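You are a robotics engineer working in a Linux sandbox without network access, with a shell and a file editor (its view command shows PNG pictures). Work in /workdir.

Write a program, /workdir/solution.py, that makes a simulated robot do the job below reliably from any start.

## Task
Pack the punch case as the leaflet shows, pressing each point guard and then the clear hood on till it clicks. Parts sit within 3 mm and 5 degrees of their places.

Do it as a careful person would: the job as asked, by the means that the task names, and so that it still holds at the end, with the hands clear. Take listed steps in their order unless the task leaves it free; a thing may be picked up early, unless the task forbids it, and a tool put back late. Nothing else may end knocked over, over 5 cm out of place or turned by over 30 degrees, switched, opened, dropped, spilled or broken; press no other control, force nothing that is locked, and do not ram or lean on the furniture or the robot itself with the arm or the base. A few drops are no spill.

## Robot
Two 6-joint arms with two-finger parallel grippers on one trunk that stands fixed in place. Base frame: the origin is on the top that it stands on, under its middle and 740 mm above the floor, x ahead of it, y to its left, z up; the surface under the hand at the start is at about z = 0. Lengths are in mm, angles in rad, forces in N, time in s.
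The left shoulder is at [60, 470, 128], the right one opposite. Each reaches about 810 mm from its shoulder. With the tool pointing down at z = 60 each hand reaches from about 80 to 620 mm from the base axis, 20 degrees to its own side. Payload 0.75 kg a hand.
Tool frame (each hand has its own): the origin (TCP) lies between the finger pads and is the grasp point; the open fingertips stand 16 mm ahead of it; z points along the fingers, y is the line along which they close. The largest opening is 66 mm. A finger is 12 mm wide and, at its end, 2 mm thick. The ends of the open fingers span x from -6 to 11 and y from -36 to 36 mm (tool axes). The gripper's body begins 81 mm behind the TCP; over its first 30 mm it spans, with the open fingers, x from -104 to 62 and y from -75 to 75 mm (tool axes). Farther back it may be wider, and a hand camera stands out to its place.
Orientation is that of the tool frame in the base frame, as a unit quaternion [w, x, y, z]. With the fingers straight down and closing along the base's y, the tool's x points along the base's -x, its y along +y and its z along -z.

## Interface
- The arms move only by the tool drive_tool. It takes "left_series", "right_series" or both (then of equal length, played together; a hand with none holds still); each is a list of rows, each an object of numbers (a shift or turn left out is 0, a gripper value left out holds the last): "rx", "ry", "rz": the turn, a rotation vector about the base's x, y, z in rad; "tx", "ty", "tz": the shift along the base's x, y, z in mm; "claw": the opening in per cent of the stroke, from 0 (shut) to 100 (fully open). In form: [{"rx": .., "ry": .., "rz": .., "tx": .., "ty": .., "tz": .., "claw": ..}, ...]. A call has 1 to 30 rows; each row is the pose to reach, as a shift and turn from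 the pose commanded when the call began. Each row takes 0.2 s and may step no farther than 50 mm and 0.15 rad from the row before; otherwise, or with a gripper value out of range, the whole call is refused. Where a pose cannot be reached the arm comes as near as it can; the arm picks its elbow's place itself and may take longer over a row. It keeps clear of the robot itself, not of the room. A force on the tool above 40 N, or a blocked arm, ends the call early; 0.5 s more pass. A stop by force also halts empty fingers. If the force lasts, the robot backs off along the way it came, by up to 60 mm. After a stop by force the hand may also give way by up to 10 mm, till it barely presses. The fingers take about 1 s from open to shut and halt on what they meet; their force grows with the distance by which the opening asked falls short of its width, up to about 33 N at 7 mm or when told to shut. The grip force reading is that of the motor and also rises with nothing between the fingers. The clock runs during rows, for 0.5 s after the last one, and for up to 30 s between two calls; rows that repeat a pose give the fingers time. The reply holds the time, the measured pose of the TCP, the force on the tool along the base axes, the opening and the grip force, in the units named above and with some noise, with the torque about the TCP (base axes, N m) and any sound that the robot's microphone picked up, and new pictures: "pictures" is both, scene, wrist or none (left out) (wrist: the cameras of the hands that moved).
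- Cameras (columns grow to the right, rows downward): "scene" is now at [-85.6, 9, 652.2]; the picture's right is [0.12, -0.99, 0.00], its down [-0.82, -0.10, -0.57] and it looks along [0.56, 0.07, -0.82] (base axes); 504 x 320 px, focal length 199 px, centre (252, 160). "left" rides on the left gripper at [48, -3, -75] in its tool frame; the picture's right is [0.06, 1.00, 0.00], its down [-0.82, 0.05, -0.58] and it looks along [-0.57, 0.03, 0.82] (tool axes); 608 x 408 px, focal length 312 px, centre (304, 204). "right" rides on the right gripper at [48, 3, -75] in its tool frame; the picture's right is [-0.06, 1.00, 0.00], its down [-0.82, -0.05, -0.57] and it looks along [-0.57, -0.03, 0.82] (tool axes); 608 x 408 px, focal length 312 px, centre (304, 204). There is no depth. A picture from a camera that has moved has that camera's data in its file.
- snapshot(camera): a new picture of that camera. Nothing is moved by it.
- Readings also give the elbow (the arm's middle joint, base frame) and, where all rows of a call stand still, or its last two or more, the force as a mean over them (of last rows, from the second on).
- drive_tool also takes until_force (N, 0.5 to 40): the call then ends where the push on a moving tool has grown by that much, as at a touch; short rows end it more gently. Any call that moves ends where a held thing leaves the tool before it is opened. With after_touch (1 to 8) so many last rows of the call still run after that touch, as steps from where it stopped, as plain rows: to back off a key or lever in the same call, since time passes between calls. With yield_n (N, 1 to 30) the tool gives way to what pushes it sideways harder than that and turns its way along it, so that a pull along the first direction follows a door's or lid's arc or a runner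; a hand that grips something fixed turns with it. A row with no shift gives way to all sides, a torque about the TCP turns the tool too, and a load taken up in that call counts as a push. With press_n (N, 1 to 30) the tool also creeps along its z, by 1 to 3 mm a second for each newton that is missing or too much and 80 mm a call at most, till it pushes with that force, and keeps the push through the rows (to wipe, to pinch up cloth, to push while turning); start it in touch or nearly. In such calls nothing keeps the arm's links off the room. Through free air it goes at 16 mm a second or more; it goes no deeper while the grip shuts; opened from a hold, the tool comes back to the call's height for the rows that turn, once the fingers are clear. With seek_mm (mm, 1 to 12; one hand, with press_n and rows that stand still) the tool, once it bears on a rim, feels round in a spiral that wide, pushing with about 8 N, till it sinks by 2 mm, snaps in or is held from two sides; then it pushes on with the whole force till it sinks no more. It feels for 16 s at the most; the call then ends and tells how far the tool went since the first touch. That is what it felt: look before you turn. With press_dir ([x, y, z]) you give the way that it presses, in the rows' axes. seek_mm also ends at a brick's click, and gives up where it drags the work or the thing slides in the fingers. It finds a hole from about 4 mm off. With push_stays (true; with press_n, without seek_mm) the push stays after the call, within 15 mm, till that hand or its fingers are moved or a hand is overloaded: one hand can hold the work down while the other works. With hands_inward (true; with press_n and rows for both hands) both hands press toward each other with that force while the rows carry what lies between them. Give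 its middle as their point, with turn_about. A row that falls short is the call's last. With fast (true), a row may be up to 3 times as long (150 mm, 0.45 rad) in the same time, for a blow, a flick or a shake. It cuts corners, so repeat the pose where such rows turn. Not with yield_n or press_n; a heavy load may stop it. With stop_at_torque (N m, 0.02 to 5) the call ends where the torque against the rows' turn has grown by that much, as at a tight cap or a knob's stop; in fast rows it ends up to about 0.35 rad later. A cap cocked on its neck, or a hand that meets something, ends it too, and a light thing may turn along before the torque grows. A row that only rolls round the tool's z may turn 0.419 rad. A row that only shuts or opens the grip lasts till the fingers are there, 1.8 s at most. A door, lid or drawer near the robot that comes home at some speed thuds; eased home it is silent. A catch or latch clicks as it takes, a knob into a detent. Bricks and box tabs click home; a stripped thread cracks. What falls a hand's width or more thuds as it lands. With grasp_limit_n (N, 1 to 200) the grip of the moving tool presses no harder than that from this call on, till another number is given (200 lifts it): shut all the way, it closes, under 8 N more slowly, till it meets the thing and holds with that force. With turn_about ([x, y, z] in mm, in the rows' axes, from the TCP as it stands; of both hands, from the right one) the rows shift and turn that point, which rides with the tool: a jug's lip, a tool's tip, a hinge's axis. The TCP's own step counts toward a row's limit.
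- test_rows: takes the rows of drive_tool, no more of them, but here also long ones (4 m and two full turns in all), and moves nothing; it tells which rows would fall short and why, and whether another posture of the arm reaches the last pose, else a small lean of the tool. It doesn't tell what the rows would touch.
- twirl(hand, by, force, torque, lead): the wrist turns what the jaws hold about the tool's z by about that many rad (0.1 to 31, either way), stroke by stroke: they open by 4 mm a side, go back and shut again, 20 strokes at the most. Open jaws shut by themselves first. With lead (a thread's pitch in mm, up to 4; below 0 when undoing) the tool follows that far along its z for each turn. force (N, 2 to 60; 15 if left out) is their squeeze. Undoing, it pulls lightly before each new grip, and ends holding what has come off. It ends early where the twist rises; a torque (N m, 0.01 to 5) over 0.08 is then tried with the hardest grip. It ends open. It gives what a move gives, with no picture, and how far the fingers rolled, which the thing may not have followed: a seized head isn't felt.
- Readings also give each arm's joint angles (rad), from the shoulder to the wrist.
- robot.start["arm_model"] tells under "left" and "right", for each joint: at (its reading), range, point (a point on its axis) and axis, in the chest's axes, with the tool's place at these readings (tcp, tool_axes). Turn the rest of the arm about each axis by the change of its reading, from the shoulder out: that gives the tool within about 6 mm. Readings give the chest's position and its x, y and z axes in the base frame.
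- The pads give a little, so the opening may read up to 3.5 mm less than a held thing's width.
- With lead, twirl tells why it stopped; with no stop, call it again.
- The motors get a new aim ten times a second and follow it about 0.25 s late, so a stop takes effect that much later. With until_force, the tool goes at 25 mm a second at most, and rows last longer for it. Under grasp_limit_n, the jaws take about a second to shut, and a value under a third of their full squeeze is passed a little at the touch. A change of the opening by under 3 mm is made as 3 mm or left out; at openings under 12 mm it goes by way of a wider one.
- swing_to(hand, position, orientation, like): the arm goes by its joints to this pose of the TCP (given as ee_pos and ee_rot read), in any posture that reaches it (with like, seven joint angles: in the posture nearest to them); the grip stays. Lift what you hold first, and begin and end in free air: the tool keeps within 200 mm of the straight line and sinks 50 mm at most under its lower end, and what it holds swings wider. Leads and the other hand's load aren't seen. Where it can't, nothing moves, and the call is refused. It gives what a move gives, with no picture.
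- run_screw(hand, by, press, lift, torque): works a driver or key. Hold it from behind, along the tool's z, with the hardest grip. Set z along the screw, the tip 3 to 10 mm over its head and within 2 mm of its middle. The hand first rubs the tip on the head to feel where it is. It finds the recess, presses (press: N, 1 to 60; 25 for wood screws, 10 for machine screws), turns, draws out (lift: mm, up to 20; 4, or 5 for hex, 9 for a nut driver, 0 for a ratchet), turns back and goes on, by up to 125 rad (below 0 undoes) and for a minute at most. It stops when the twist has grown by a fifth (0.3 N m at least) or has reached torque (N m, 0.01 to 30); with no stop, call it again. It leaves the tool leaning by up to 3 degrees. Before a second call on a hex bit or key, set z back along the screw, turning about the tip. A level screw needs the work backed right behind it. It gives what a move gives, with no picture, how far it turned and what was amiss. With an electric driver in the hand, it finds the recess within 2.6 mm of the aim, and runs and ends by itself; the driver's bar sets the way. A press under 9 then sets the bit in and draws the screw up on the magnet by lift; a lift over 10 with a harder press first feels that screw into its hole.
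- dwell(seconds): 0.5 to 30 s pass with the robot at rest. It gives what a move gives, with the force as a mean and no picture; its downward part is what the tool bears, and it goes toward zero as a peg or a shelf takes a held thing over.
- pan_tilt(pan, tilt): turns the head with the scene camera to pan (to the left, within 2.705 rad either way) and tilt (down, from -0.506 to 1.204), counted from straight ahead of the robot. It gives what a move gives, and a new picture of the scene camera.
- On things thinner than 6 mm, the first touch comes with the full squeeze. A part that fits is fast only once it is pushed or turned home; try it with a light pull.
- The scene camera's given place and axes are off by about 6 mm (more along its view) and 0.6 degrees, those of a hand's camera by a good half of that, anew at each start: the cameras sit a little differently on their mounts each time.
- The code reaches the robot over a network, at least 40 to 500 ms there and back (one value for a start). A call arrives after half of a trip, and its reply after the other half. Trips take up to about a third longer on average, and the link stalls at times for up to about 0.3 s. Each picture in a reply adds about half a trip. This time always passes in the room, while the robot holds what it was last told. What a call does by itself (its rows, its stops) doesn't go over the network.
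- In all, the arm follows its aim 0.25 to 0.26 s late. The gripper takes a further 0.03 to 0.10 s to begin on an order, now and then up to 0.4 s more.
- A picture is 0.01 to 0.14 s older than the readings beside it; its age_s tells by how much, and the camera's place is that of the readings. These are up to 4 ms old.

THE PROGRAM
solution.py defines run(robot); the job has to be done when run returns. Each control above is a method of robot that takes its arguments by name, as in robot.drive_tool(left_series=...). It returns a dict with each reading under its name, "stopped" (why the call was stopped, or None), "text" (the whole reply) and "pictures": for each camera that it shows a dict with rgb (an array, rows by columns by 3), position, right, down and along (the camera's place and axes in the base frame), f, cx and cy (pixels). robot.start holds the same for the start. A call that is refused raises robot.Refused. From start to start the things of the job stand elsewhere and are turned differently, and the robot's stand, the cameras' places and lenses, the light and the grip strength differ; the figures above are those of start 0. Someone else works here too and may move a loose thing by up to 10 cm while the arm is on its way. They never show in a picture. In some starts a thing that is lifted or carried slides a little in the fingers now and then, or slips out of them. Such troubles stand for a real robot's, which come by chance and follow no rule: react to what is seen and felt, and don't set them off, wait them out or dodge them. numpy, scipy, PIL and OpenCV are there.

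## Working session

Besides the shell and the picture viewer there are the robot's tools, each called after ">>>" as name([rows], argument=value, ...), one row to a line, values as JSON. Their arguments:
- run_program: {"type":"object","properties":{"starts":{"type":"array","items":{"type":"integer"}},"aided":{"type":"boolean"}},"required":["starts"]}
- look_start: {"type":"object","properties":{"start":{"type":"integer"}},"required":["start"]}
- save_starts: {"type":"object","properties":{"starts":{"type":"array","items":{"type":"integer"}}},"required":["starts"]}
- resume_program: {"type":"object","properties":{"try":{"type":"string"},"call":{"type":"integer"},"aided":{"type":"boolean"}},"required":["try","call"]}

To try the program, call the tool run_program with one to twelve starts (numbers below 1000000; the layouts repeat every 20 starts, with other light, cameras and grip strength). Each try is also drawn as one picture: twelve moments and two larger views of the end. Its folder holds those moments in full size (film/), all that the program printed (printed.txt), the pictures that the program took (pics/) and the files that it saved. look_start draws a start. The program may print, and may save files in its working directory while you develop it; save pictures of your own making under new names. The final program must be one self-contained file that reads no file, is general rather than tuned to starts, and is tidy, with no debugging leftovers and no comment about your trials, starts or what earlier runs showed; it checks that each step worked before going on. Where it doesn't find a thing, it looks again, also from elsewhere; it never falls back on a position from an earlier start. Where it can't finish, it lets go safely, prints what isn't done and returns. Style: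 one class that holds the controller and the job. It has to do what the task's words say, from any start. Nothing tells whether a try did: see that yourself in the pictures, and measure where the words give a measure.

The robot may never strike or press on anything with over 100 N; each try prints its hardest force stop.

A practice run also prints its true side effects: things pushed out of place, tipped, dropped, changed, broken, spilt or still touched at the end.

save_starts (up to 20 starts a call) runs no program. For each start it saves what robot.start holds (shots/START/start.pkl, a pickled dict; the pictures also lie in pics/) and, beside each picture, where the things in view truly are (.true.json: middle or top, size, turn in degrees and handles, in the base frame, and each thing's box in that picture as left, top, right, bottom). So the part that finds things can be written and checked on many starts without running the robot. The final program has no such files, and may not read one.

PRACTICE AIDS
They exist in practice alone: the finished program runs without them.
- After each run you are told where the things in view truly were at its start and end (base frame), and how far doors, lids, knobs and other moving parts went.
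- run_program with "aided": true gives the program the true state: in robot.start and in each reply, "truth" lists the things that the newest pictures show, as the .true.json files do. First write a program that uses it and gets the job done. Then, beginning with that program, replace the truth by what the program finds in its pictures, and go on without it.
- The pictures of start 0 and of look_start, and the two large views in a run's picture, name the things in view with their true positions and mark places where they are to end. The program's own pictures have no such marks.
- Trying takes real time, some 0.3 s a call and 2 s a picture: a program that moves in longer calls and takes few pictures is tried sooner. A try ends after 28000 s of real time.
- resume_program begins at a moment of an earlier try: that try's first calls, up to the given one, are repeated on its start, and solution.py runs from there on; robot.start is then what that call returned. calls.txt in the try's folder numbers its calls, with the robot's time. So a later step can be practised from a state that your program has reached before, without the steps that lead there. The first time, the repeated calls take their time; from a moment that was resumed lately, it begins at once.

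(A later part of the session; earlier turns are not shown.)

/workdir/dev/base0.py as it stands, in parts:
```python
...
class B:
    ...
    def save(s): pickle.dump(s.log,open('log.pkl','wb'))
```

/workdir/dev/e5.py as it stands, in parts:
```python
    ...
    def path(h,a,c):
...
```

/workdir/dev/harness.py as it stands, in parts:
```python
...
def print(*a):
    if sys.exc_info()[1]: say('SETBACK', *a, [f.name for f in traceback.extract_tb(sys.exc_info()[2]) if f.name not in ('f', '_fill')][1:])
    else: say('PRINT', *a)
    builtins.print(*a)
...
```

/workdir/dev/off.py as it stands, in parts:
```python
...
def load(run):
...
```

```bash
cd /workdir; cat dev/t91.py; cd dev && python3 t91.py 041 "120,121,122,125,126,127,131,124"
```

```text
import sys,glob,json,cv2,numpy as np,os
run=sys.argv[1];tiles=[]
for s in sys.argv[2].split(','):
    fs=sorted(glob.glob(f'/workdir/runs/{run}_start{s}/pics/*.png'),key=lambda f:int(os.path.basename(f).split('_')[0]))
    row=[]
    for f in fs[-2:]:
        im=cv2.imread(f);im=cv2.resize(im[10:330,64:544],(420,280),interpolation=cv2.INTER_AREA);cv2.putText(im,s+' '+os.path.basename(f)[:-4],(4,16),0,0.55,(0,0,255),2);row.append(im)
    tiles.append(np.vstack(row))
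cv2.imwrite('/workdir/v/m.png',np.hstack(tiles))
```

View /workdir/runs/041_start124/film.png

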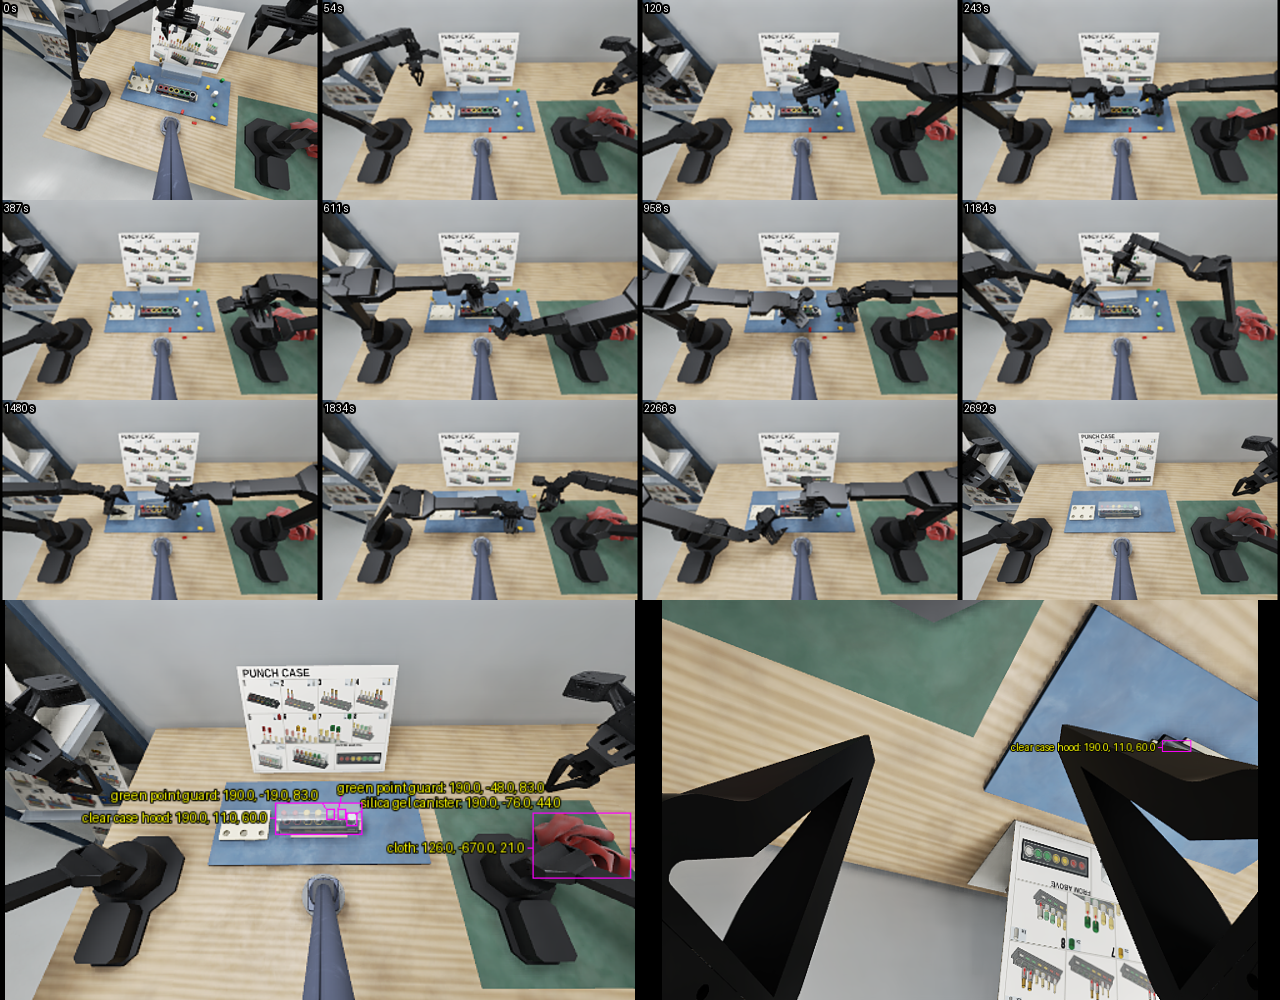

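```bash
cd /workdir/dev && python3 t91.py 041 "120,121,122,125" && cp ../v/m.png ../v/m1.png && python3 t91.py 041 "126,127,131,124" && python3 -c "
import cv2,numpy as np
cv2.imwrite('/workdir/v/m.png',np.vstack([cv2.imread('/workdir/v/m1.png'),cv2.imread('/workdir/v/m.png')]))"
```

```text
(no output)
```

View /workdir/v/m.png

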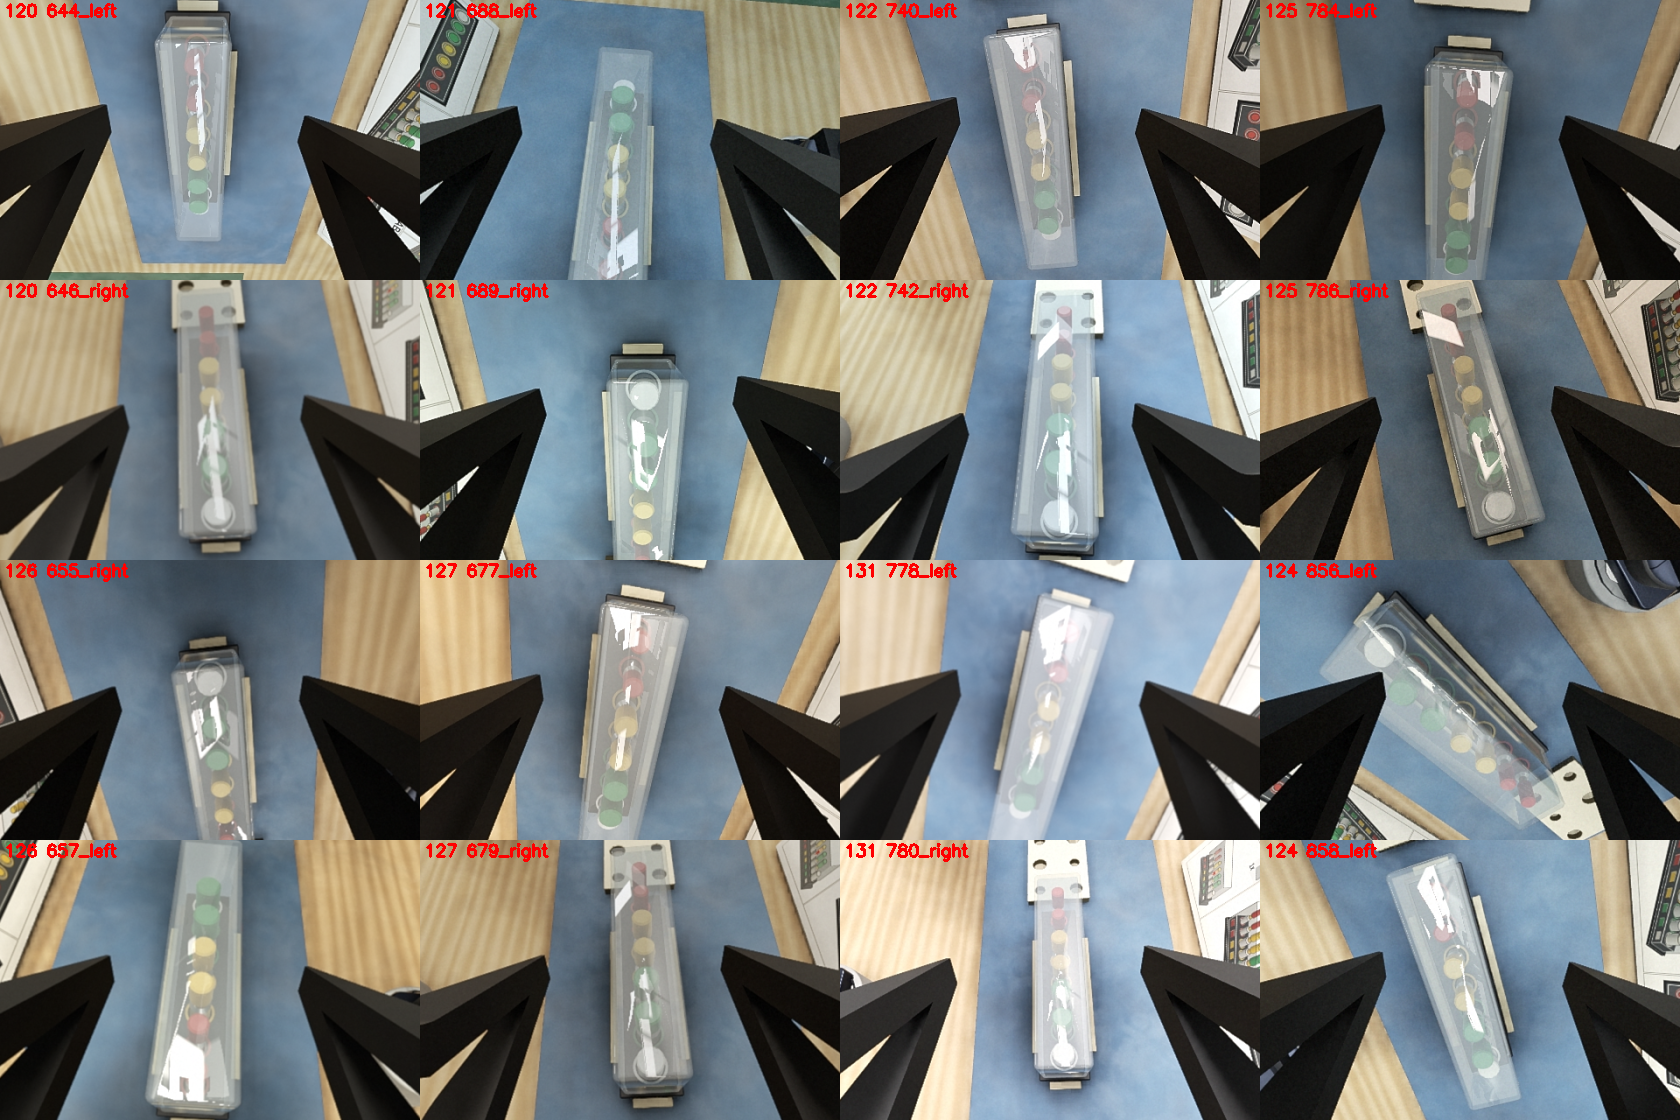

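>>> run_program(starts=[132,133,134,135,136,137,138,139,110,111,113,117])

```text
start 132: the program ran to its end; ended at 2683 s after 778 calls; force stops 0; side effects: none; picture: runs/042_start132/film.png
truly, at the start (base frame, mm): small order punch middle [164.0, 117.0, 48.0], turned -90.0 degrees; small order punch middle [216.0, 165.0, 48.0], turned -90.0 degrees; medium order punch middle [164.0, 213.0, 48.0], turned -90.0 degrees; medium order punch middle [216.0, 117.0, 48.0], turned -90.0 degrees; large order punch middle [251.0, 125.0, 47.0], turned -90.0 degrees; large order punch middle [200.0, 242.0, 47.0], turned -166.0 degrees; silica gel canister middle [293.0, -207.0, 36.0], turned -75.0 degrees; red point guard middle [61.0, -204.0, 7.0], turned 91.0 degrees; red point guard middle [39.0, -274.0, 7.0], turned -31.0 degrees; yellow point guard middle [55.0, -115.0, 8.0], turned 55.0 degrees; yellow point guard middle [288.0, -252.0, 20.0], turned -148.0 degrees; green point guard middle [301.0, -294.0, 24.0], turned -2.0 degrees; green point guard middle [183.0, -218.0, 24.0], turned -4.0 degrees; clear case hood middle [295.0, -40.0, 53.0], turned -90.0 degrees; punch case leaflet middle [457.0, -73.0, 133.0], turned -92.0 degrees; case foot middle [190.0, -40.0, 27.0], turned -90.0 degrees
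truly, at the end (base frame, mm): small order punch middle [190.0, 47.0, 55.0], turned -80.0 degrees; small order punch middle [190.0, 18.0, 55.0], turned -89.0 degrees; medium order punch middle [189.0, -40.0, 55.0], turned -42.0 degrees; medium order punch middle [190.0, -11.0, 55.0], turned -170.0 degrees; large order punch middle [189.0, -69.0, 55.0], turned -111.0 degrees; large order punch middle [190.0, -98.0, 55.0], turned -146.0 degrees; silica gel canister middle [190.0, -127.0, 44.0], turned -45.0 degrees; red point guard middle [190.0, 47.0, 83.0], turned 89.0 degrees; red point guard middle [190.0, 18.0, 83.0], turned -142.0 degrees; yellow point guard middle [190.0, -11.0, 83.0], turned -91.0 degrees; yellow point guard middle [189.0, -40.0, 83.0], turned -81.0 degrees; green point guard middle [190.0, -98.0, 83.0], turned 27.0 degrees; green point guard middle [189.0, -69.0, 83.0], turned 5.0 degrees; clear case hood middle [190.0, -40.0, 60.0], turned -90.0 degrees; cloth middle [126.0, -720.0, 21.0], its own corners [[36.0, -805.0, 10.0], [36.0, -699.0, 7.0], [204.0, -715.0, 1.0], [138.0, -823.0, 6.0]], 23% lying open
the case is packed

start 133: the program ran to its end; ended at 2536 s after 706 calls; force stops 0; side effects: none; picture: runs/042_start133/film.png
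truly, at the start (base frame, mm): small order punch middle [164.0, 167.0, 48.0], turned -90.0 degrees; small order punch middle [216.0, 215.0, 48.0], turned -90.0 degrees; medium order punch middle [164.0, 263.0, 48.0], turned -90.0 degrees; medium order punch middle [216.0, 167.0, 48.0], turned -90.0 degrees; large order punch middle [269.0, 210.0, 47.0], turned 3.0 degrees; large order punch middle [243.0, 311.0, 35.0], turned -71.0 degrees; silica gel canister middle [180.0, -132.0, 36.0], turned 157.0 degrees; red point guard middle [60.0, 109.0, 7.0], turned -116.0 degrees; red point guard middle [100.0, -115.0, 19.0], turned 115.0 degrees; yellow point guard middle [121.0, -85.0, 20.0], turned 169.0 degrees; yellow point guard middle [258.0, -164.0, 20.0], turned -166.0 degrees; green point guard middle [254.0, -256.0, 24.0], turned -81.0 degrees; green point guard middle [353.0, -103.0, 12.0], turned 94.0 degrees; clear case hood middle [295.0, 10.0, 53.0], turned -90.0 degrees; punch case leaflet middle [476.0, 13.0, 133.0], turned -90.0 degrees; case foot middle [190.0, 10.0, 27.0], turned -90.0 degrees
truly, at the end (base frame, mm): small order punch middle [190.0, 97.0, 55.0], turned -79.0 degrees; medium order punch middle [190.0, 11.0, 55.0], turned -101.0 degrees; medium order punch middle [190.0, 39.0, 55.0], turned -101.0 degrees; large order punch middle [190.0, -19.0, 55.0], turned -15.0 degrees; large order punch middle [189.0, -48.0, 55.0], turned -102.0 degrees; silica gel canister middle [190.0, -77.0, 44.0], turned 166.0 degrees; red point guard middle [190.0, 68.0, 83.0], turned 102.0 degrees; red point guard middle [190.0, 97.0, 83.0], turned 139.0 degrees; yellow point guard middle [190.0, 11.0, 83.0], turned -76.0 degrees; yellow point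 guard middle [190.0, 39.0, 83.0], turned -96.0 degrees; green point guard middle [190.0, -19.0, 83.0], turned -60.0 degrees; green point guard middle [189.0, -48.0, 83.0], turned 2.0 degrees; clear case hood middle [190.0, 10.0, 60.0], turned -90.0 degrees; cloth middle [126.0, -670.0, 21.0], its own corners [[36.0, -755.0, 10.0], [36.0, -649.0, 7.0], [204.0, -665.0, 1.0], [138.0, -773.0, 6.0]], 23% lying open
the case is packed

start 134: the program ran to its end; ended at 2096 s after 647 calls; force stops 0; side effects: none; picture: runs/042_start134/film.png
truly, at the start (base frame, mm): small order punch middle [264.0, 167.0, 48.0], turned -90.0 degrees; small order punch middle [316.0, 215.0, 48.0], turned -90.0 degrees; medium order punch middle [264.0, 263.0, 48.0], turned -90.0 degrees; medium order punch middle [316.0, 167.0, 48.0], turned -90.0 degrees; large order punch middle [382.0, 164.0, 47.0], turned -118.0 degrees; large order punch middle [365.0, 342.0, 10.0], turned 2.0 degrees; silica gel canister middle [281.0, -136.0, 36.0], turned 113.0 degrees; red point guard middle [153.0, -253.0, 7.0], turned -179.0 degrees; red point guard middle [216.0, -48.0, 19.0], turned -164.0 degrees; yellow point guard middle [193.0, -93.0, 20.0], turned -140.0 degrees; yellow point guard middle [433.0, -195.0, 20.0], turned 134.0 degrees; green point guard middle [249.0, -248.0, 24.0], turned 89.0 degrees; green point guard middle [328.0, -184.0, 24.0], turned -118.0 degrees; clear case hood middle [395.0, -46.0, 38.0], turned -99.0 degrees; case foot middle [290.0, 10.0, 27.0], turned -90.0 degrees; punch case board middle [310.0, 10.0, 11.0], turned -90.0 degrees
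truly, at the end (base frame, mm): small order punch middle [290.0, 68.0, 55.0], turned -71.0 degrees; small order punch middle [290.0, 98.0, 55.0], turned -79.0 degrees; medium order punch middle [290.0, 10.0, 55.0], turned -119.0 degrees; medium order punch middle [290.0, 39.0, 55.0], turned -99.0 degrees; large order punch middle [290.0, -18.0, 55.0], turned -138.0 degrees; silica gel canister middle [290.0, -76.0, 44.0], turned 137.0 degrees; red point guard middle [290.0, 68.0, 83.0], turned -89.0 degrees; red point guard middle [290.0, 98.0, 83.0], turned 10.0 degrees; yellow point guard middle [290.0, 39.0, 83.0], turned -91.0 degrees; yellow point guard middle [290.0, 10.0, 83.0], turned -69.0 degrees; green point guard middle [290.0, -18.0, 83.0], turned 118.0 degrees; green point guard middle [290.0, -48.0, 83.0], turned -99.0 degrees; clear case hood middle [290.0, 11.0, 60.0], turned -90.0 degrees; cloth middle [226.0, -670.0, 21.0], its own corners [[136.0, -755.0, 10.0], [136.0, -649.0, 7.0], [304.0, -665.0, 1.0], [238.0, -773.0, 6.0]], 23% lying open
the case is packed

start 135: the program ran to its end; ended at 2725 s after 750 calls; force stops 0; side effects: none; picture: runs/042_start135/film.png
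truly, at the start (base frame, mm): small order punch middle [314.0, 167.0, 48.0], turned -90.0 degrees; small order punch middle [366.0, 215.0, 48.0], turned -90.0 degrees; medium order punch middle [314.0, 263.0, 48.0], turned -90.0 degrees; medium order punch middle [366.0, 167.0, 48.0], turned -90.0 degrees; large order punch middle [314.0, 215.0, 48.0], turned -90.0 degrees; large order punch middle [402.0, 250.0, 47.0], turned 21.0 degrees; silica gel canister middle [501.0, -199.0, 24.0], turned -68.0 degrees; red point guard middle [289.0, 72.0, 19.0], turned 115.0 degrees; red point guard middle [233.0, -276.0, 19.0], turned 107.0 degrees; yellow point guard middle [266.0, 34.0, 20.0], turned 132.0 degrees; yellow point guard middle [461.0, -208.0, 20.0], turned 134.0 degrees; green point guard middle [406.0, -321.0, 12.0], turned 147.0 degrees; green point guard middle [391.0, -172.0, 24.0], turned -172.0 degrees; clear case hood middle [462.0, -49.0, 38.0], turned 80.0 degrees; case foot middle [340.0, 10.0, 27.0], turned -90.0 degrees; punch case board middle [360.0, 10.0, 11.0], turned -90.0 degrees
truly, at the end (base frame, mm): small order punch middle [340.0, 97.0, 55.0], turned 146.0 degrees; small order punch middle [340.0, 69.0, 55.0], turned -48.0 degrees; medium order punch middle [340.0, 10.0, 55.0], turned -109.0 degrees; medium order punch middle [340.0, 39.0, 55.0], turned -111.0 degrees; large order punch middle [340.0, -18.0, 55.0], turned -108.0 degrees; large order punch middle [340.0, -47.0, 55.0], turned 11.0 degrees; silica gel canister middle [340.0, -76.0, 44.0], turned -130.0 degrees; red point guard middle [340.0, 97.0, 83.0], turned 163.0 degrees; red point guard middle [340.0, 69.0, 83.0], turned -97.0 degrees; yellow point guard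 middle [340.0, 39.0, 83.0], turned 101.0 degrees; yellow point guard middle [340.0, 10.0, 83.0], turned -107.0 degrees; green point guard middle [340.0, -47.0, 83.0], turned -64.0 degrees; green point guard middle [340.0, -18.0, 83.0], turned -156.0 degrees; clear case hood middle [340.0, 11.0, 60.0], turned 90.0 degrees; cloth middle [276.0, -670.0, 21.0], its own corners [[186.0, -755.0, 10.0], [186.0, -649.0, 7.0], [354.0, -665.0, 1.0], [288.0, -773.0, 6.0]], 23% lying open
setback: the small punch slid through the fingers
the case is packed

start 136: the program ran to its end; ended at 2125 s after 578 calls; force stops 0; side effects: none; picture: runs/042_start136/film.png
truly, at the start (base frame, mm): small order punch middle [264.0, 117.0, 48.0], turned -90.0 degrees; small order punch middle [316.0, 165.0, 48.0], turned -90.0 degrees; medium order punch middle [264.0, 213.0, 48.0], turned -90.0 degrees; medium order punch middle [316.0, 117.0, 48.0], turned -90.0 degrees; large order punch middle [403.0, 106.0, 47.0], turned -119.0 degrees; large order punch middle [302.0, 244.0, 47.0], turned -100.0 degrees; silica gel canister middle [303.0, -207.0, 36.0], turned -80.0 degrees; red point guard middle [147.0, -103.0, 7.0], turned 71.0 degrees; red point guard middle [209.0, -105.0, 19.0], turned 166.0 degrees; yellow point guard middle [164.0, 15.0, 8.0], turned 150.0 degrees; yellow point guard middle [352.0, -250.0, 20.0], turned -112.0 degrees; green point guard middle [330.0, -302.0, 24.0], turned 146.0 degrees; green point guard middle [263.0, -205.0, 24.0], turned 57.0 degrees; clear case hood middle [395.0, -40.0, 53.0], turned -90.0 degrees; case foot middle [290.0, -40.0, 27.0], turned -90.0 degrees; punch case board middle [310.0, -40.0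, 11.0], turned -90.0 degrees
truly, at the end (base frame, mm): small order punch middle [290.0, 47.0, 55.0], turned -80.0 degrees; small order punch middle [290.0, 17.0, 55.0], turned -89.0 degrees; medium order punch middle [290.0, -41.0, 55.0], turned -149.0 degrees; medium order punch middle [290.0, -11.0, 55.0], turned -101.0 degrees; large order punch middle [290.0, -70.0, 55.0], turned -90.0 degrees; silica gel canister middle [289.0, -127.0, 44.0], turned -49.0 degrees; red point guard middle [290.0, 17.0, 83.0], turned 80.0 degrees; red point guard middle [290.0, 47.0, 83.0], turned 166.0 degrees; yellow point guard middle [290.0, -41.0, 83.0], turned -79.0 degrees; yellow point guard middle [290.0, -11.0, 83.0], turned 168.0 degrees; green point guard middle [290.0, -70.0, 83.0], turned -172.0 degrees; green point guard middle [290.0, -99.0, 83.0], turned 118.0 degrees; clear case hood middle [290.0, -40.0, 60.0], turned -90.0 degrees; cloth middle [226.0, -720.0, 21.0], its own corners [[136.0, -805.0, 10.0], [136.0, -699.0, 7.0], [304.0, -715.0, 1.0], [238.0, -823.0, 6.0]], 23% lying open
the case is packed

start 137: the program ran to its end; ended at 2349 s after 692 calls; force stops 0; side effects: none; picture: runs/042_start137/film.png
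truly, at the start (base frame, mm): small order punch middle [264.0, 117.0, 48.0], turned -90.0 degrees; small order punch middle [316.0, 165.0, 48.0], turned -90.0 degrees; medium order punch middle [264.0, 213.0, 48.0], turned -90.0 degrees; medium order punch middle [316.0, 117.0, 48.0], turned -90.0 degrees; large order punch middle [264.0, 165.0, 48.0], turned -90.0 degrees; large order punch middle [384.0, 235.0, 47.0], turned 93.0 degrees; silica gel canister middle [407.0, -246.0, 36.0], turned -176.0 degrees; red point guard middle [149.0, -263.0, 7.0], turned 79.0 degrees; red point guard middle [195.0, -65.0, 19.0], turned -87.0 degrees; yellow point guard middle [182.0, -185.0, 20.0], turned -150.0 degrees; yellow point guard middle [332.0, -250.0, 20.0], turned -105.0 degrees; green point guard middle [348.0, -317.0, 24.0], turned -88.0 degrees; green point guard middle [452.0, -191.0, 12.0], turned 161.0 degrees; clear case hood middle [414.0, 36.0, 38.0], turned 94.0 degrees; case foot middle [290.0, -40.0, 27.0], turned -90.0 degrees; punch case board middle [310.0, -40.0, 11.0], turned -90.0 degrees
truly, at the end (base frame, mm): small order punch middle [290.0, 18.0, 55.0], turned -70.0 degrees; small order punch middle [290.0, 47.0, 55.0], turned -59.0 degrees; medium order punch middle [290.0, -40.0, 55.0], turned -100.0 degrees; medium order punch middle [290.0, -11.0, 55.0], turned -109.0 degrees; large order punch middle [290.0, -69.0, 55.0], turned -154.0 degrees; large order punch middle [289.0, -98.0, 55.0], turned 14.0 degrees; silica gel canister middle [290.0, -127.0, 44.0], turned -131.0 degrees; red point guard middle [290.0, 18.0, 83.0], turned 152.0 degrees; red point guard middle [290.0, 47.0, 83.0], turned -168.0 degrees; yellow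 point guard middle [290.0, -40.0, 83.0], turned -86.0 degrees; yellow point guard middle [290.0, -11.0, 83.0], turned -104.0 degrees; green point guard middle [290.0, -69.0, 83.0], turned -56.0 degrees; green point guard middle [289.0, -98.0, 83.0], turned -125.0 degrees; clear case hood middle [290.0, -40.0, 60.0], turned 90.0 degrees; cloth middle [226.0, -720.0, 21.0], its own corners [[136.0, -805.0, 10.0], [136.0, -699.0, 7.0], [304.0, -715.0, 1.0], [238.0, -823.0, 6.0]], 23% lying open
the case is packed

start 138: the program ran to its end; ended at 2339 s after 662 calls; force stops 0; side effects: none; picture: runs/042_start138/film.png
truly, at the start (base frame, mm): small order punch middle [264.0, 167.0, 48.0], turned -90.0 degrees; small order punch middle [316.0, 215.0, 48.0], turned -90.0 degrees; medium order punch middle [264.0, 263.0, 48.0], turned -90.0 degrees; medium order punch middle [316.0, 167.0, 48.0], turned -90.0 degrees; large order punch middle [264.0, 215.0, 48.0], turned -90.0 degrees; large order punch middle [366.0, 342.0, 10.0], turned 179.0 degrees; silica gel canister middle [401.0, -205.0, 36.0], turned -63.0 degrees; red point guard middle [201.0, 146.0, 19.0], turned 124.0 degrees; red point guard middle [207.0, -193.0, 19.0], turned 148.0 degrees; yellow point guard middle [198.0, -44.0, 20.0], turned 130.0 degrees; yellow point guard middle [456.0, -28.0, 8.0], turned -168.0 degrees; green point guard middle [389.0, -246.0, 24.0], turned 110.0 degrees; green point guard middle [321.0, -198.0, 24.0], turned -127.0 degrees; clear case hood middle [395.0, 10.0, 53.0], turned -90.0 degrees; case foot middle [290.0, 10.0, 27.0], turned -90.0 degrees; punch case board middle [310.0, 10.0, 11.0], turned -90.0 degrees
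truly, at the end (base frame, mm): small order punch middle [290.0, 97.0, 55.0], turned -72.0 degrees; small order punch middle [289.0, 68.0, 55.0], turned -60.0 degrees; medium order punch middle [290.0, 9.0, 55.0], turned -108.0 degrees; medium order punch middle [290.0, 39.0, 55.0], turned -97.0 degrees; large order punch middle [290.0, -19.0, 55.0], turned -107.0 degrees; large order punch middle [289.0, -48.0, 55.0], turned -43.0 degrees; silica gel canister middle [290.0, -77.0, 44.0], turned -17.0 degrees; red point guard middle [290.0, 97.0, 83.0], turned 149.0 degrees; red point guard middle [289.0, 68.0, 83.0], turned -158.0 degrees; yellow point guard middle [290.0, 39.0, 83.0], turned -170.0 degrees; yellow point guard middle [290.0, 9.0, 83.0], turned 82.0 degrees; green point guard middle [290.0, -19.0, 83.0], turned 130.0 degrees; green point guard middle [289.0, -48.0, 83.0], turned -107.0 degrees; clear case hood middle [290.0, 10.0, 60.0], turned 90.0 degrees; cloth middle [226.0, -670.0, 21.0], its own corners [[136.0, -755.0, 10.0], [136.0, -649.0, 7.0], [304.0, -665.0, 1.0], [238.0, -773.0, 6.0]], 23% lying open
the case is packed

start 139: the program ran to its end; ended at 2781 s after 802 calls; force stops 0; side effects: none; picture: runs/042_start139/film.png
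truly, at the start (base frame, mm): small order punch middle [314.0, 117.0, 48.0], turned -90.0 degrees; small order punch middle [366.0, 165.0, 48.0], turned -90.0 degrees; medium order punch middle [314.0, 213.0, 48.0], turned -90.0 degrees; medium order punch middle [366.0, 117.0, 48.0], turned -90.0 degrees; large order punch middle [465.0, 172.0, 47.0], turned -42.0 degrees; large order punch middle [417.0, 239.0, 47.0], turned 129.0 degrees; silica gel canister middle [429.0, -164.0, 36.0], turned 131.0 degrees; red point guard middle [269.0, 113.0, 19.0], turned 60.0 degrees; red point guard middle [285.0, -45.0, 19.0], turned 30.0 degrees; yellow point guard middle [197.0, -309.0, 8.0], turned 15.0 degrees; yellow point guard middle [394.0, -105.0, 20.0], turned 37.0 degrees; green point guard middle [479.0, -283.0, 24.0], turned -48.0 degrees; green point guard middle [384.0, -178.0, 24.0], turned -5.0 degrees; clear case hood middle [476.0, 2.0, 38.0], turned -91.0 degrees; case foot middle [340.0, -40.0, 27.0], turned -90.0 degrees; punch case board middle [360.0, -40.0, 11.0], turned -90.0 degrees
truly, at the end (base frame, mm): small order punch middle [340.0, 47.0, 55.0], turned -107.0 degrees; small order punch middle [340.0, 18.0, 55.0], turned -124.0 degrees; medium order punch middle [340.0, -40.0, 55.0], turned -159.0 degrees; medium order punch middle [340.0, -11.0, 55.0], turned -108.0 degrees; large order punch middle [339.0, -98.0, 55.0], turned -174.0 degrees; large order punch middle [340.0, -69.0, 55.0], turned -133.0 degrees; silica gel canister middle [339.0, -128.0, 44.0], turned 171.0 degrees; red point guard middle [340.0, 47.0, 83.0], turned 136.0 degrees; red point guard middle [340.0, 18.0, 83.0], turned 60.0 degrees; yellow point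 guard middle [340.0, -11.0, 83.0], turned -166.0 degrees; yellow point guard middle [340.0, -40.0, 83.0], turned -88.0 degrees; green point guard middle [340.0, -69.0, 83.0], turned -9.0 degrees; green point guard middle [339.0, -98.0, 83.0], turned 32.0 degrees; clear case hood middle [340.0, -40.0, 60.0], turned -90.0 degrees; cloth middle [276.0, -720.0, 21.0], its own corners [[186.0, -805.0, 10.0], [186.0, -699.0, 7.0], [354.0, -715.0, 1.0], [288.0, -823.0, 6.0]], 23% lying open
setback: the large punch sits badly in the fingers
the case is packed

start 110: the program ran to its end; ended at 2379 s after 674 calls; force stops 0; side effects: none; picture: runs/042_start110/film.png
truly, at the start (base frame, mm): small order punch middle [264.0, 117.0, 48.0], turned -90.0 degrees; small order punch middle [316.0, 165.0, 48.0], turned -90.0 degrees; medium order punch middle [264.0, 213.0, 48.0], turned -90.0 degrees; medium order punch middle [316.0, 117.0, 48.0], turned -90.0 degrees; large order punch middle [397.0, 149.0, 47.0], turned -34.0 degrees; large order punch middle [250.0, 293.0, 10.0], turned -1.0 degrees; silica gel canister middle [427.0, -254.0, 36.0], turned 70.0 degrees; red point guard middle [195.0, 114.0, 19.0], turned 150.0 degrees; red point guard middle [215.0, -212.0, 19.0], turned 97.0 degrees; yellow point guard middle [159.0, -226.0, 8.0], turned -109.0 degrees; yellow point guard middle [346.0, -54.0, 20.0], turned 142.0 degrees; green point guard middle [322.0, -302.0, 24.0], turned -11.0 degrees; green point guard middle [439.0, -180.0, 24.0], turned -74.0 degrees; clear case hood middle [395.0, -40.0, 53.0], turned -90.0 degrees; case foot middle [290.0, -40.0, 27.0], turned -90.0 degrees; punch case board middle [310.0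, -40.0, 11.0], turned -90.0 degrees
truly, at the end (base frame, mm): small order punch middle [290.0, 47.0, 55.0], turned -118.0 degrees; small order punch middle [289.0, 17.0, 55.0], turned -79.0 degrees; medium order punch middle [289.0, -41.0, 55.0], turned -102.0 degrees; medium order punch middle [290.0, -11.0, 55.0], turned -108.0 degrees; large order punch middle [290.0, -70.0, 55.0], turned -92.0 degrees; large order punch middle [289.0, -98.0, 55.0], turned 90.0 degrees; silica gel canister middle [290.0, -128.0, 44.0], turned 119.0 degrees; red point guard middle [290.0, 47.0, 83.0], turned 130.0 degrees; red point guard middle [289.0, 17.0, 83.0], turned 168.0 degrees; yellow point guard middle [290.0, -11.0, 83.0], turned -70.0 degrees; yellow point guard middle [289.0, -41.0, 83.0], turned -68.0 degrees; green point guard middle [290.0, -70.0, 83.0], turned 32.0 degrees; green point guard middle [289.0, -98.0, 83.0], turned -47.0 degrees; clear case hood middle [289.0, -40.0, 60.0], turned 90.0 degrees; cloth middle [226.0, -720.0, 21.0], its own corners [[136.0, -805.0, 10.0], [136.0, -699.0, 7.0], [304.0, -715.0, 1.0], [238.0, -823.0, 6.0]], 23% lying open
setback: the large punch is not where it was
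the case is packed

start 111: the program ran to its end; ended at 2244 s after 669 calls; force stops 0; side effects: none; picture: runs/042_start111/film.png
truly, at the start (base frame, mm): small order punch middle [264.0, 167.0, 48.0], turned -90.0 degrees; small order punch middle [316.0, 215.0, 48.0], turned -90.0 degrees; medium order punch middle [264.0, 263.0, 48.0], turned -90.0 degrees; medium order punch middle [316.0, 167.0, 48.0], turned -90.0 degrees; large order punch middle [439.0, 178.0, 47.0], turned -80.0 degrees; large order punch middle [267.0, 351.0, 10.0], turned -180.0 degrees; silica gel canister middle [424.0, -129.0, 36.0], turned -143.0 degrees; red point guard middle [207.0, 77.0, 19.0], turned 168.0 degrees; red point guard middle [157.0, -267.0, 7.0], turned -148.0 degrees; yellow point guard middle [235.0, -41.0, 20.0], turned 161.0 degrees; yellow point guard middle [400.0, -19.0, 20.0], turned -139.0 degrees; green point guard middle [456.0, -282.0, 10.0], turned -113.0 degrees; green point guard middle [306.0, -200.0, 24.0], turned -178.0 degrees; clear case hood middle [377.0, 117.0, 38.0], turned -91.0 degrees; case foot middle [290.0, 10.0, 27.0], turned -90.0 degrees; punch case board middle [310.0, 10.0, 11.0], turned -90.0 degrees
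truly, at the end (base frame, mm): small order punch middle [290.0, 97.0, 55.0], turned -109.0 degrees; small order punch middle [289.0, 68.0, 55.0], turned -139.0 degrees; medium order punch middle [290.0, 10.0, 55.0], turned -131.0 degrees; medium order punch middle [290.0, 39.0, 55.0], turned 30.0 degrees; large order punch middle [290.0, -18.0, 55.0], turned 30.0 degrees; large order punch middle [289.0, -48.0, 55.0], turned -107.0 degrees; silica gel canister middle [289.0, -77.0, 44.0], turned -109.0 degrees; red point guard middle [290.0, 97.0, 83.0], turned 177.0 degrees; red point guard middle [289.0, 68.0, 83.0], turned 175.0 degrees; yellow point guard middle [290.0, 10.0, 83.0], turned -101.0 degrees; yellow point guard middle [290.0, 39.0, 83.0], turned -97.0 degrees; green point guard middle [289.0, -48.0, 83.0], turned 99.0 degrees; green point guard middle [290.0, -18.0, 83.0], turned -157.0 degrees; clear case hood middle [290.0, 10.0, 60.0], turned -90.0 degrees; cloth middle [226.0, -670.0, 21.0], its own corners [[136.0, -755.0, 10.0], [136.0, -649.0, 7.0], [304.0, -665.0, 1.0], [238.0, -773.0, 6.0]], 23% lying open
the case is packed

start 113: the program ran to its end; ended at 2708 s after 707 calls; force stops 0; side effects: none; picture: runs/042_start113/film.png
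truly, at the start (base frame, mm): small order punch middle [164.0, 167.0, 48.0], turned -90.0 degrees; small order punch middle [216.0, 215.0, 48.0], turned -90.0 degrees; medium order punch middle [164.0, 263.0, 48.0], turned -90.0 degrees; medium order punch middle [216.0, 167.0, 48.0], turned -90.0 degrees; large order punch middle [269.0, 210.0, 47.0], turned 3.0 degrees; large order punch middle [243.0, 311.0, 35.0], turned -71.0 degrees; silica gel canister middle [180.0, -132.0, 36.0], turned 157.0 degrees; red point guard middle [60.0, 109.0, 7.0], turned -116.0 degrees; red point guard middle [100.0, -115.0, 19.0], turned 115.0 degrees; yellow point guard middle [121.0, -85.0, 20.0], turned 169.0 degrees; yellow point guard middle [258.0, -164.0, 20.0], turned -166.0 degrees; green point guard middle [254.0, -256.0, 24.0], turned -82.0 degrees; green point guard middle [353.0, -103.0, 12.0], turned 94.0 degrees; clear case hood middle [295.0, 10.0, 53.0], turned -90.0 degrees; punch case leaflet middle [476.0, 13.0, 133.0], turned -90.0 degrees; case foot middle [190.0, 10.0, 27.0], turned -90.0 degrees
truly, at the end (base frame, mm): small order punch middle [190.0, 97.0, 55.0], turned -80.0 degrees; small order punch middle [190.0, 68.0, 55.0], turned -71.0 degrees; medium order punch middle [190.0, 10.0, 55.0], turned -104.0 degrees; medium order punch middle [189.0, 39.0, 55.0], turned -101.0 degrees; large order punch middle [190.0, -48.0, 55.0], turned -16.0 degrees; large order punch middle [190.0, -19.0, 55.0], turned -102.0 degrees; silica gel canister middle [190.0, -77.0, 44.0], turned 169.0 degrees; red point guard middle [190.0, 68.0, 83.0], turned 101.0 degrees; red point guard middle [190.0, 97.0, 83.0], turned 113.0 degrees; yellow point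 guard middle [189.0, 39.0, 83.0], turned -66.0 degrees; yellow point guard middle [190.0, 10.0, 83.0], turned -92.0 degrees; green point guard middle [190.0, -19.0, 83.0], turned -45.0 degrees; green point guard middle [190.0, -48.0, 83.0], turned -4.0 degrees; clear case hood middle [190.0, 10.0, 60.0], turned -90.0 degrees; cloth middle [126.0, -670.0, 21.0], its own corners [[36.0, -755.0, 10.0], [36.0, -649.0, 7.0], [204.0, -665.0, 1.0], [138.0, -773.0, 6.0]], 23% lying open
setback: the red guard is not where it was
the case is packed

start 117: the program ran to its end; ended at 2240 s after 664 calls; force stops 0; side effects: none; picture: runs/042_start117/film.png
truly, at the start (base frame, mm): small order punch middle [264.0, 117.0, 48.0], turned -90.0 degrees; small order punch middle [316.0, 165.0, 48.0], turned -90.0 degrees; medium order punch middle [264.0, 213.0, 48.0], turned -90.0 degrees; medium order punch middle [316.0, 117.0, 48.0], turned -90.0 degrees; large order punch middle [264.0, 165.0, 48.0], turned -90.0 degrees; large order punch middle [384.0, 235.0, 47.0], turned 93.0 degrees; silica gel canister middle [407.0, -246.0, 36.0], turned -176.0 degrees; red point guard middle [149.0, -263.0, 7.0], turned 79.0 degrees; red point guard middle [195.0, -65.0, 19.0], turned -87.0 degrees; yellow point guard middle [182.0, -185.0, 20.0], turned -150.0 degrees; yellow point guard middle [332.0, -250.0, 20.0], turned -105.0 degrees; green point guard middle [348.0, -317.0, 24.0], turned -88.0 degrees; green point guard middle [452.0, -191.0, 12.0], turned 161.0 degrees; clear case hood middle [414.0, 36.0, 38.0], turned 94.0 degrees; case foot middle [290.0, -40.0, 27.0], turned -90.0 degrees; punch case board middle [310.0, -40.0, 11.0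], turned -90.0 degrees
truly, at the end (base frame, mm): small order punch middle [290.0, 47.0, 55.0], turned -70.0 degrees; small order punch middle [289.0, 18.0, 55.0], turned -60.0 degrees; medium order punch middle [289.0, -40.0, 55.0], turned -105.0 degrees; medium order punch middle [289.0, -11.0, 55.0], turned -108.0 degrees; large order punch middle [289.0, -69.0, 55.0], turned -151.0 degrees; large order punch middle [290.0, -98.0, 55.0], turned 13.0 degrees; silica gel canister middle [289.0, -127.0, 44.0], turned -126.0 degrees; red point guard middle [289.0, 18.0, 83.0], turned 178.0 degrees; red point guard middle [290.0, 47.0, 83.0], turned -167.0 degrees; yellow point guard middle [289.0, -40.0, 83.0], turned -93.0 degrees; yellow point guard middle [289.0, -11.0, 83.0], turned -99.0 degrees; green point guard middle [289.0, -69.0, 83.0], turned -48.0 degrees; green point guard middle [290.0, -98.0, 83.0], turned -118.0 degrees; clear case hood middle [289.0, -40.0, 60.0], turned 90.0 degrees; cloth middle [226.0, -720.0, 21.0], its own corners [[136.0, -805.0, 10.0], [136.0, -699.0, 7.0], [304.0, -715.0, 1.0], [238.0, -823.0, 6.0]], 23% lying open
the case is packed
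```

```bash
cd /workdir; md5sum solution.py runs/042_start117/solution.py; head -3 runs/041_start124/calls.txt; grep -il -E "thud|left the tool" runs/04[12]_*/*.txt; for d in runs/04[12]_*; do echo -n "$(basename $d): "; cat $d/printed.txt | tr '\n' ';'; echo; done; grep -n -B12 -A3 -E "slid through|sits badly|does not go in" solution.py | cut -c1-130
```

```text
f1df14d2801a584fd9020ddddb5ad356  solution.py
f1df14d2801a584fd9020ddddb5ad356  runs/042_start117/solution.py
1 4.4 s drive_tool
2 5.3 s swing_to
3 9.0 s drive_tool
041_start120: the case is packed;
041_start121: the case is packed;
041_start122: the case is packed;
041_start123: setback: no yellow guard is to be seen;the case is packed;
041_start124: setback: the small punch slid through the fingers;setback: the red guard does not go in;the case is packed;
041_start125: the case is packed;
041_start126: the case is packed;
041_start127: the case is packed;
041_start128: the case is packed;
041_start129: the case is packed;
041_start130: the case is packed;
041_start131: setback: the red guard is not where it was;the case is packed;
042_start110: setback: the large punch is not where it was;the case is packed;
042_start111: the case is packed;
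042_start113: setback: the red guard is not where it was;the case is packed;
042_start117: the case is packed;
042_start132: the case is packed;
042_start133: the case is packed;
042_start134: the case is packed;
042_start135: setback: the small punch slid through the fingers;the case is packed;
042_start136: the case is packed;
042_start137: the case is packed;
042_start138: the case is packed;
042_start139: setback: the large punch sits badly in the fingers;the case is packed;
1981-        self.close_on(thing, move, FULL_GRIP)
1982-        if not -3.6 < arm.opening - hold.width < 1:
1983-            raise RuntimeError(f"the fingers did not close on the {thing.kind.name}")
1984-        now, was = true_arm(arm, arm.q), thing.centre
1985-        squared = np.array([0, 1, 0] if abs(hold.axes[1, 2]) > 0.5 else [1, 0, 1])
1986-        arm.held, arm.hold = thing, Bag(centre=(was - now.tcp) @ now.axes * [1, 0, 1], width=hold.width,
1987-                                        axes=align(hold.axes[:, 2], thing.axes[:, 2] @ now.axes * squared) @ hold.axes)
1988-        self.slide(arm, now.tcp + 40 * UP, now.axes, pictures="wrist")
1989-        self.glance(arm)
1990-        risen = (self.in_hand(arm).centre - was)[2]
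1991-        if risen < 6:
1992-            self.let_go(arm)
1993:            raise RuntimeError(f"the {thing.kind.name} slid through the fingers")
1994-        if risen < 30:
1995-            self.slide(arm, now.tcp + (78 - risen) * UP, now.axes)
1996-
--
2047-            self.slide(arm, *self.over(arm, target, height), step=3, free=False)
2048-            if self.height(arm, target) > height + 2.5:
2049-                break
2050-
2051-    def bring(self, arm, choices, height):
2052-        """Takes the held thing to this height over a place from the first list that suits its hold.
2053-
2054-        The hold is measured on the way, and the way is planned anew if the thing has slid.
2055-        """
2056-        for _ in range(4):
2057-            target = next(filter(None, (self.target(arm, places) for places in choices)), None)
2058-            if not target:
2059:                raise RuntimeError(f"the {arm.held.kind.name} sits badly in the fingers")
2060-            self.hover(arm, *self.over(arm, target, height + 25), pictures="wrist")
2061-            if not self.glance(arm):
2062-                self.slide(arm, *self.over(arm, target, height))
--
2094-            self.lower(arm, self.height(arm, target) - slot.entry + 8)
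2095-            inside = slot.entry - (4 if slot.snaps else 5)
2096-            if inside < self.height(arm, target) < slot.entry - 2 and not slot.snaps:
2097-                # The shoulder lowers on an arc, on which a part may stall against the hole's wall.
2098-                self.sink(arm, target, [slot.entry - 11])
2099-            if self.height(arm, target) < inside:
2100-                self.sink(arm, target, slot.steps)
2101-                return self.let_go(arm)
2102-            for lift in (8, 11, 14):
2103-                self.lower(arm, -lift)
2104-                if self.height(arm, target) > slot.entry + 1:
2105-                    break
2106:        raise RuntimeError(f"the {thing.kind.name} does not go in")
2107-
2108-    def let_go(self, arm):
2109-        """Opens the fingers a little and draws them up."""
```

```bash
cd /workdir/dev && python3 t91.py 042 "133,134,136,135"
```

```text
(no output)
```

View /workdir/v/m.png

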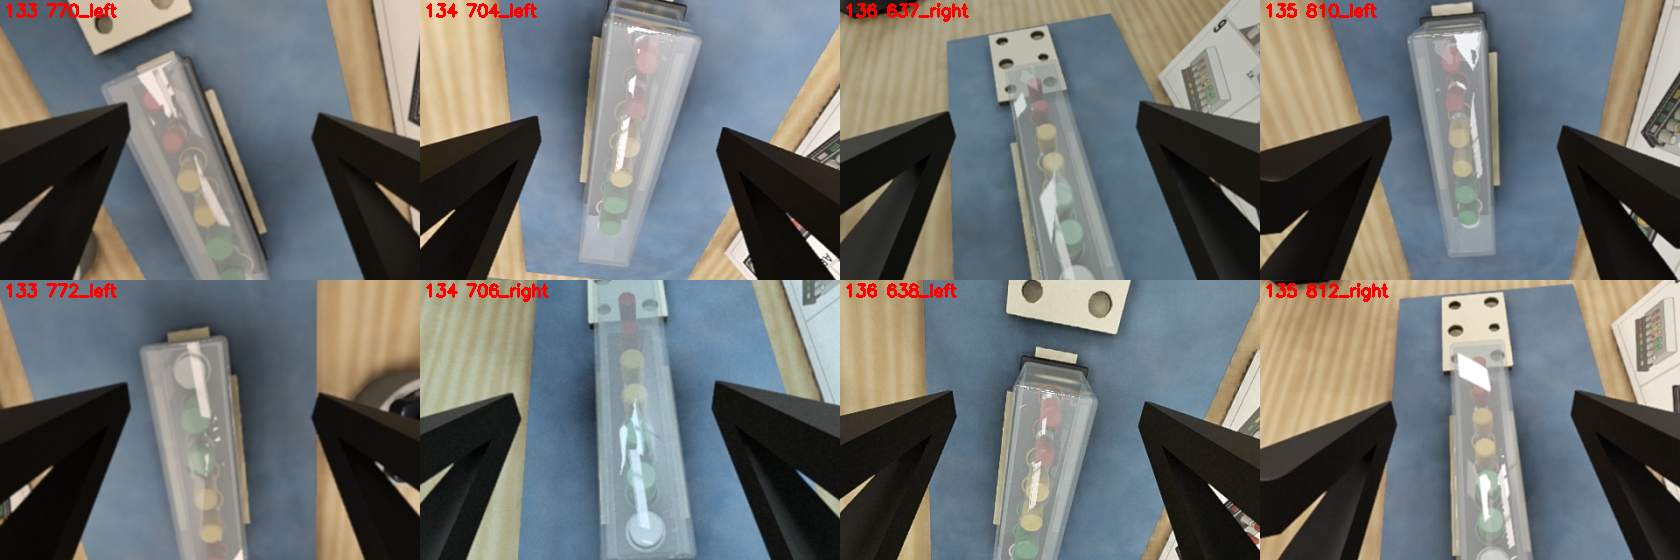

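```bash
cd /workdir && python3 - <<'E'
import glob,os,json
import numpy as np
for run in ('041_start124','042_start139'):
    fs=sorted(glob.glob(f'runs/{run}/pics/*.png'),key=lambda f:int(os.path.basename(f).split('_')[0]))
    n=[int(os.path.basename(f).split('_')[0]) for f in fs]
    print(run,[(os.path.basename(fs[i])[:-4],n[i+1]-n[i]) for i in range(len(n)-1) if n[i+1]-n[i]>13])
    z=[]
    for f in fs:
        j=json.load(open(f[:-4]+'.json'));z.append((os.path.basename(f)[:-4],int(j['position'][2]) if 'position' in j else None))
    print(' '.join(f"{a[:-4] if 'left' in a else a[:-5]}{'L' if 'left' in a else 'R'}:{b}" for a,b in z if (int(a.split('_')[0]) in range(150,290) if '139' in run else int(a.split('_')[0]) in range(270,460))))
E
```

```text
041_start124 [('149_left', 17), ('184_left', 16), ('219_left', 14), ('327_left', 21), ('349_left', 21), ('371_left', 25), ('397_left', 17), ('542_right', 16), ('657_right', 14), ('814_left', 24), ('840_right', 16)]
270_R:126 272_L:95 273_L:173 281_L:154 283_L:182 286_R:134 287_L:156 297_R:92 298_L:174 301_R:112 303_R:153 304_R:86 306_L:210 310_L:143 316_L:149 318_L:113 321_R:151 322_L:87 326_R:159 327_L:87 348_R:186 349_L:85 370_R:173 371_L:85 396_R:138 397_L:84 414_L:153 417_R:160 418_L:125 427_L:282 428_L:331 429_L:299 430_L:299 431_L:260 432_L:280 434_L:240 435_L:274 439_R:303 440_R:273 441_R:292 444_R:316 445_R:326 446_R:247 448_R:199 449_R:164 451_L:104 454_L:87
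042_start139 [('115_left', 14), ('146_left', 17), ('218_left', 18), ('343_left', 17), ('485_left', 17), ('586_right', 15), ('698_right', 19), ('738_right', 18), ('767_right', 23), ('820_right', 25), ('847_right', 17)]
163_R:75 164_L:124 165_L:98 167_L:156 177_L:138 181_L:166 183_R:136 184_L:137 193_R:114 195_L:92 198_L:84 199_L:201 205_L:178 207_R:125 209_L:179 212_L:201 213_R:158 214_L:201 216_R:87 218_L:173 236_L:117 238_L:154 239_L:77 241_L:203 251_L:179 252_R:89 253_L:181 258_L:166 260_L:141 267_L:298 268_L:288 269_L:283 270_L:139 273_L:270 274_L:288 275_L:266 276_L:251 278_R:282 279_R:289 282_R:296 283_R:323 284_R:287 286_R:272 287_R:181 289_R:186
```

```bash
cd /workdir && python3 - <<'E'
from PIL import Image,ImageDraw
names=[('041_start124',n) for n in ('318_left','326_right','327_left','348_right','370_right','396_right')]+[('042_start139',n) for n in ('251_left','252_right','253_left','258_left','260_left','267_left')]
m=Image.new('RGB',(3*540,4*362))
for i,(r,n) in enumerate(names):
    im=Image.open(f'runs/{r}/pics/{n}.png').convert('RGB').resize((540,362));ImageDraw.Draw(im).text((4,4),r[-3:]+' '+n,fill=(255,0,0));m.paste(im,(540*(i%3),362*(i//3)))
m.save('v/m.png')
E
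```

```text
(no output)
```

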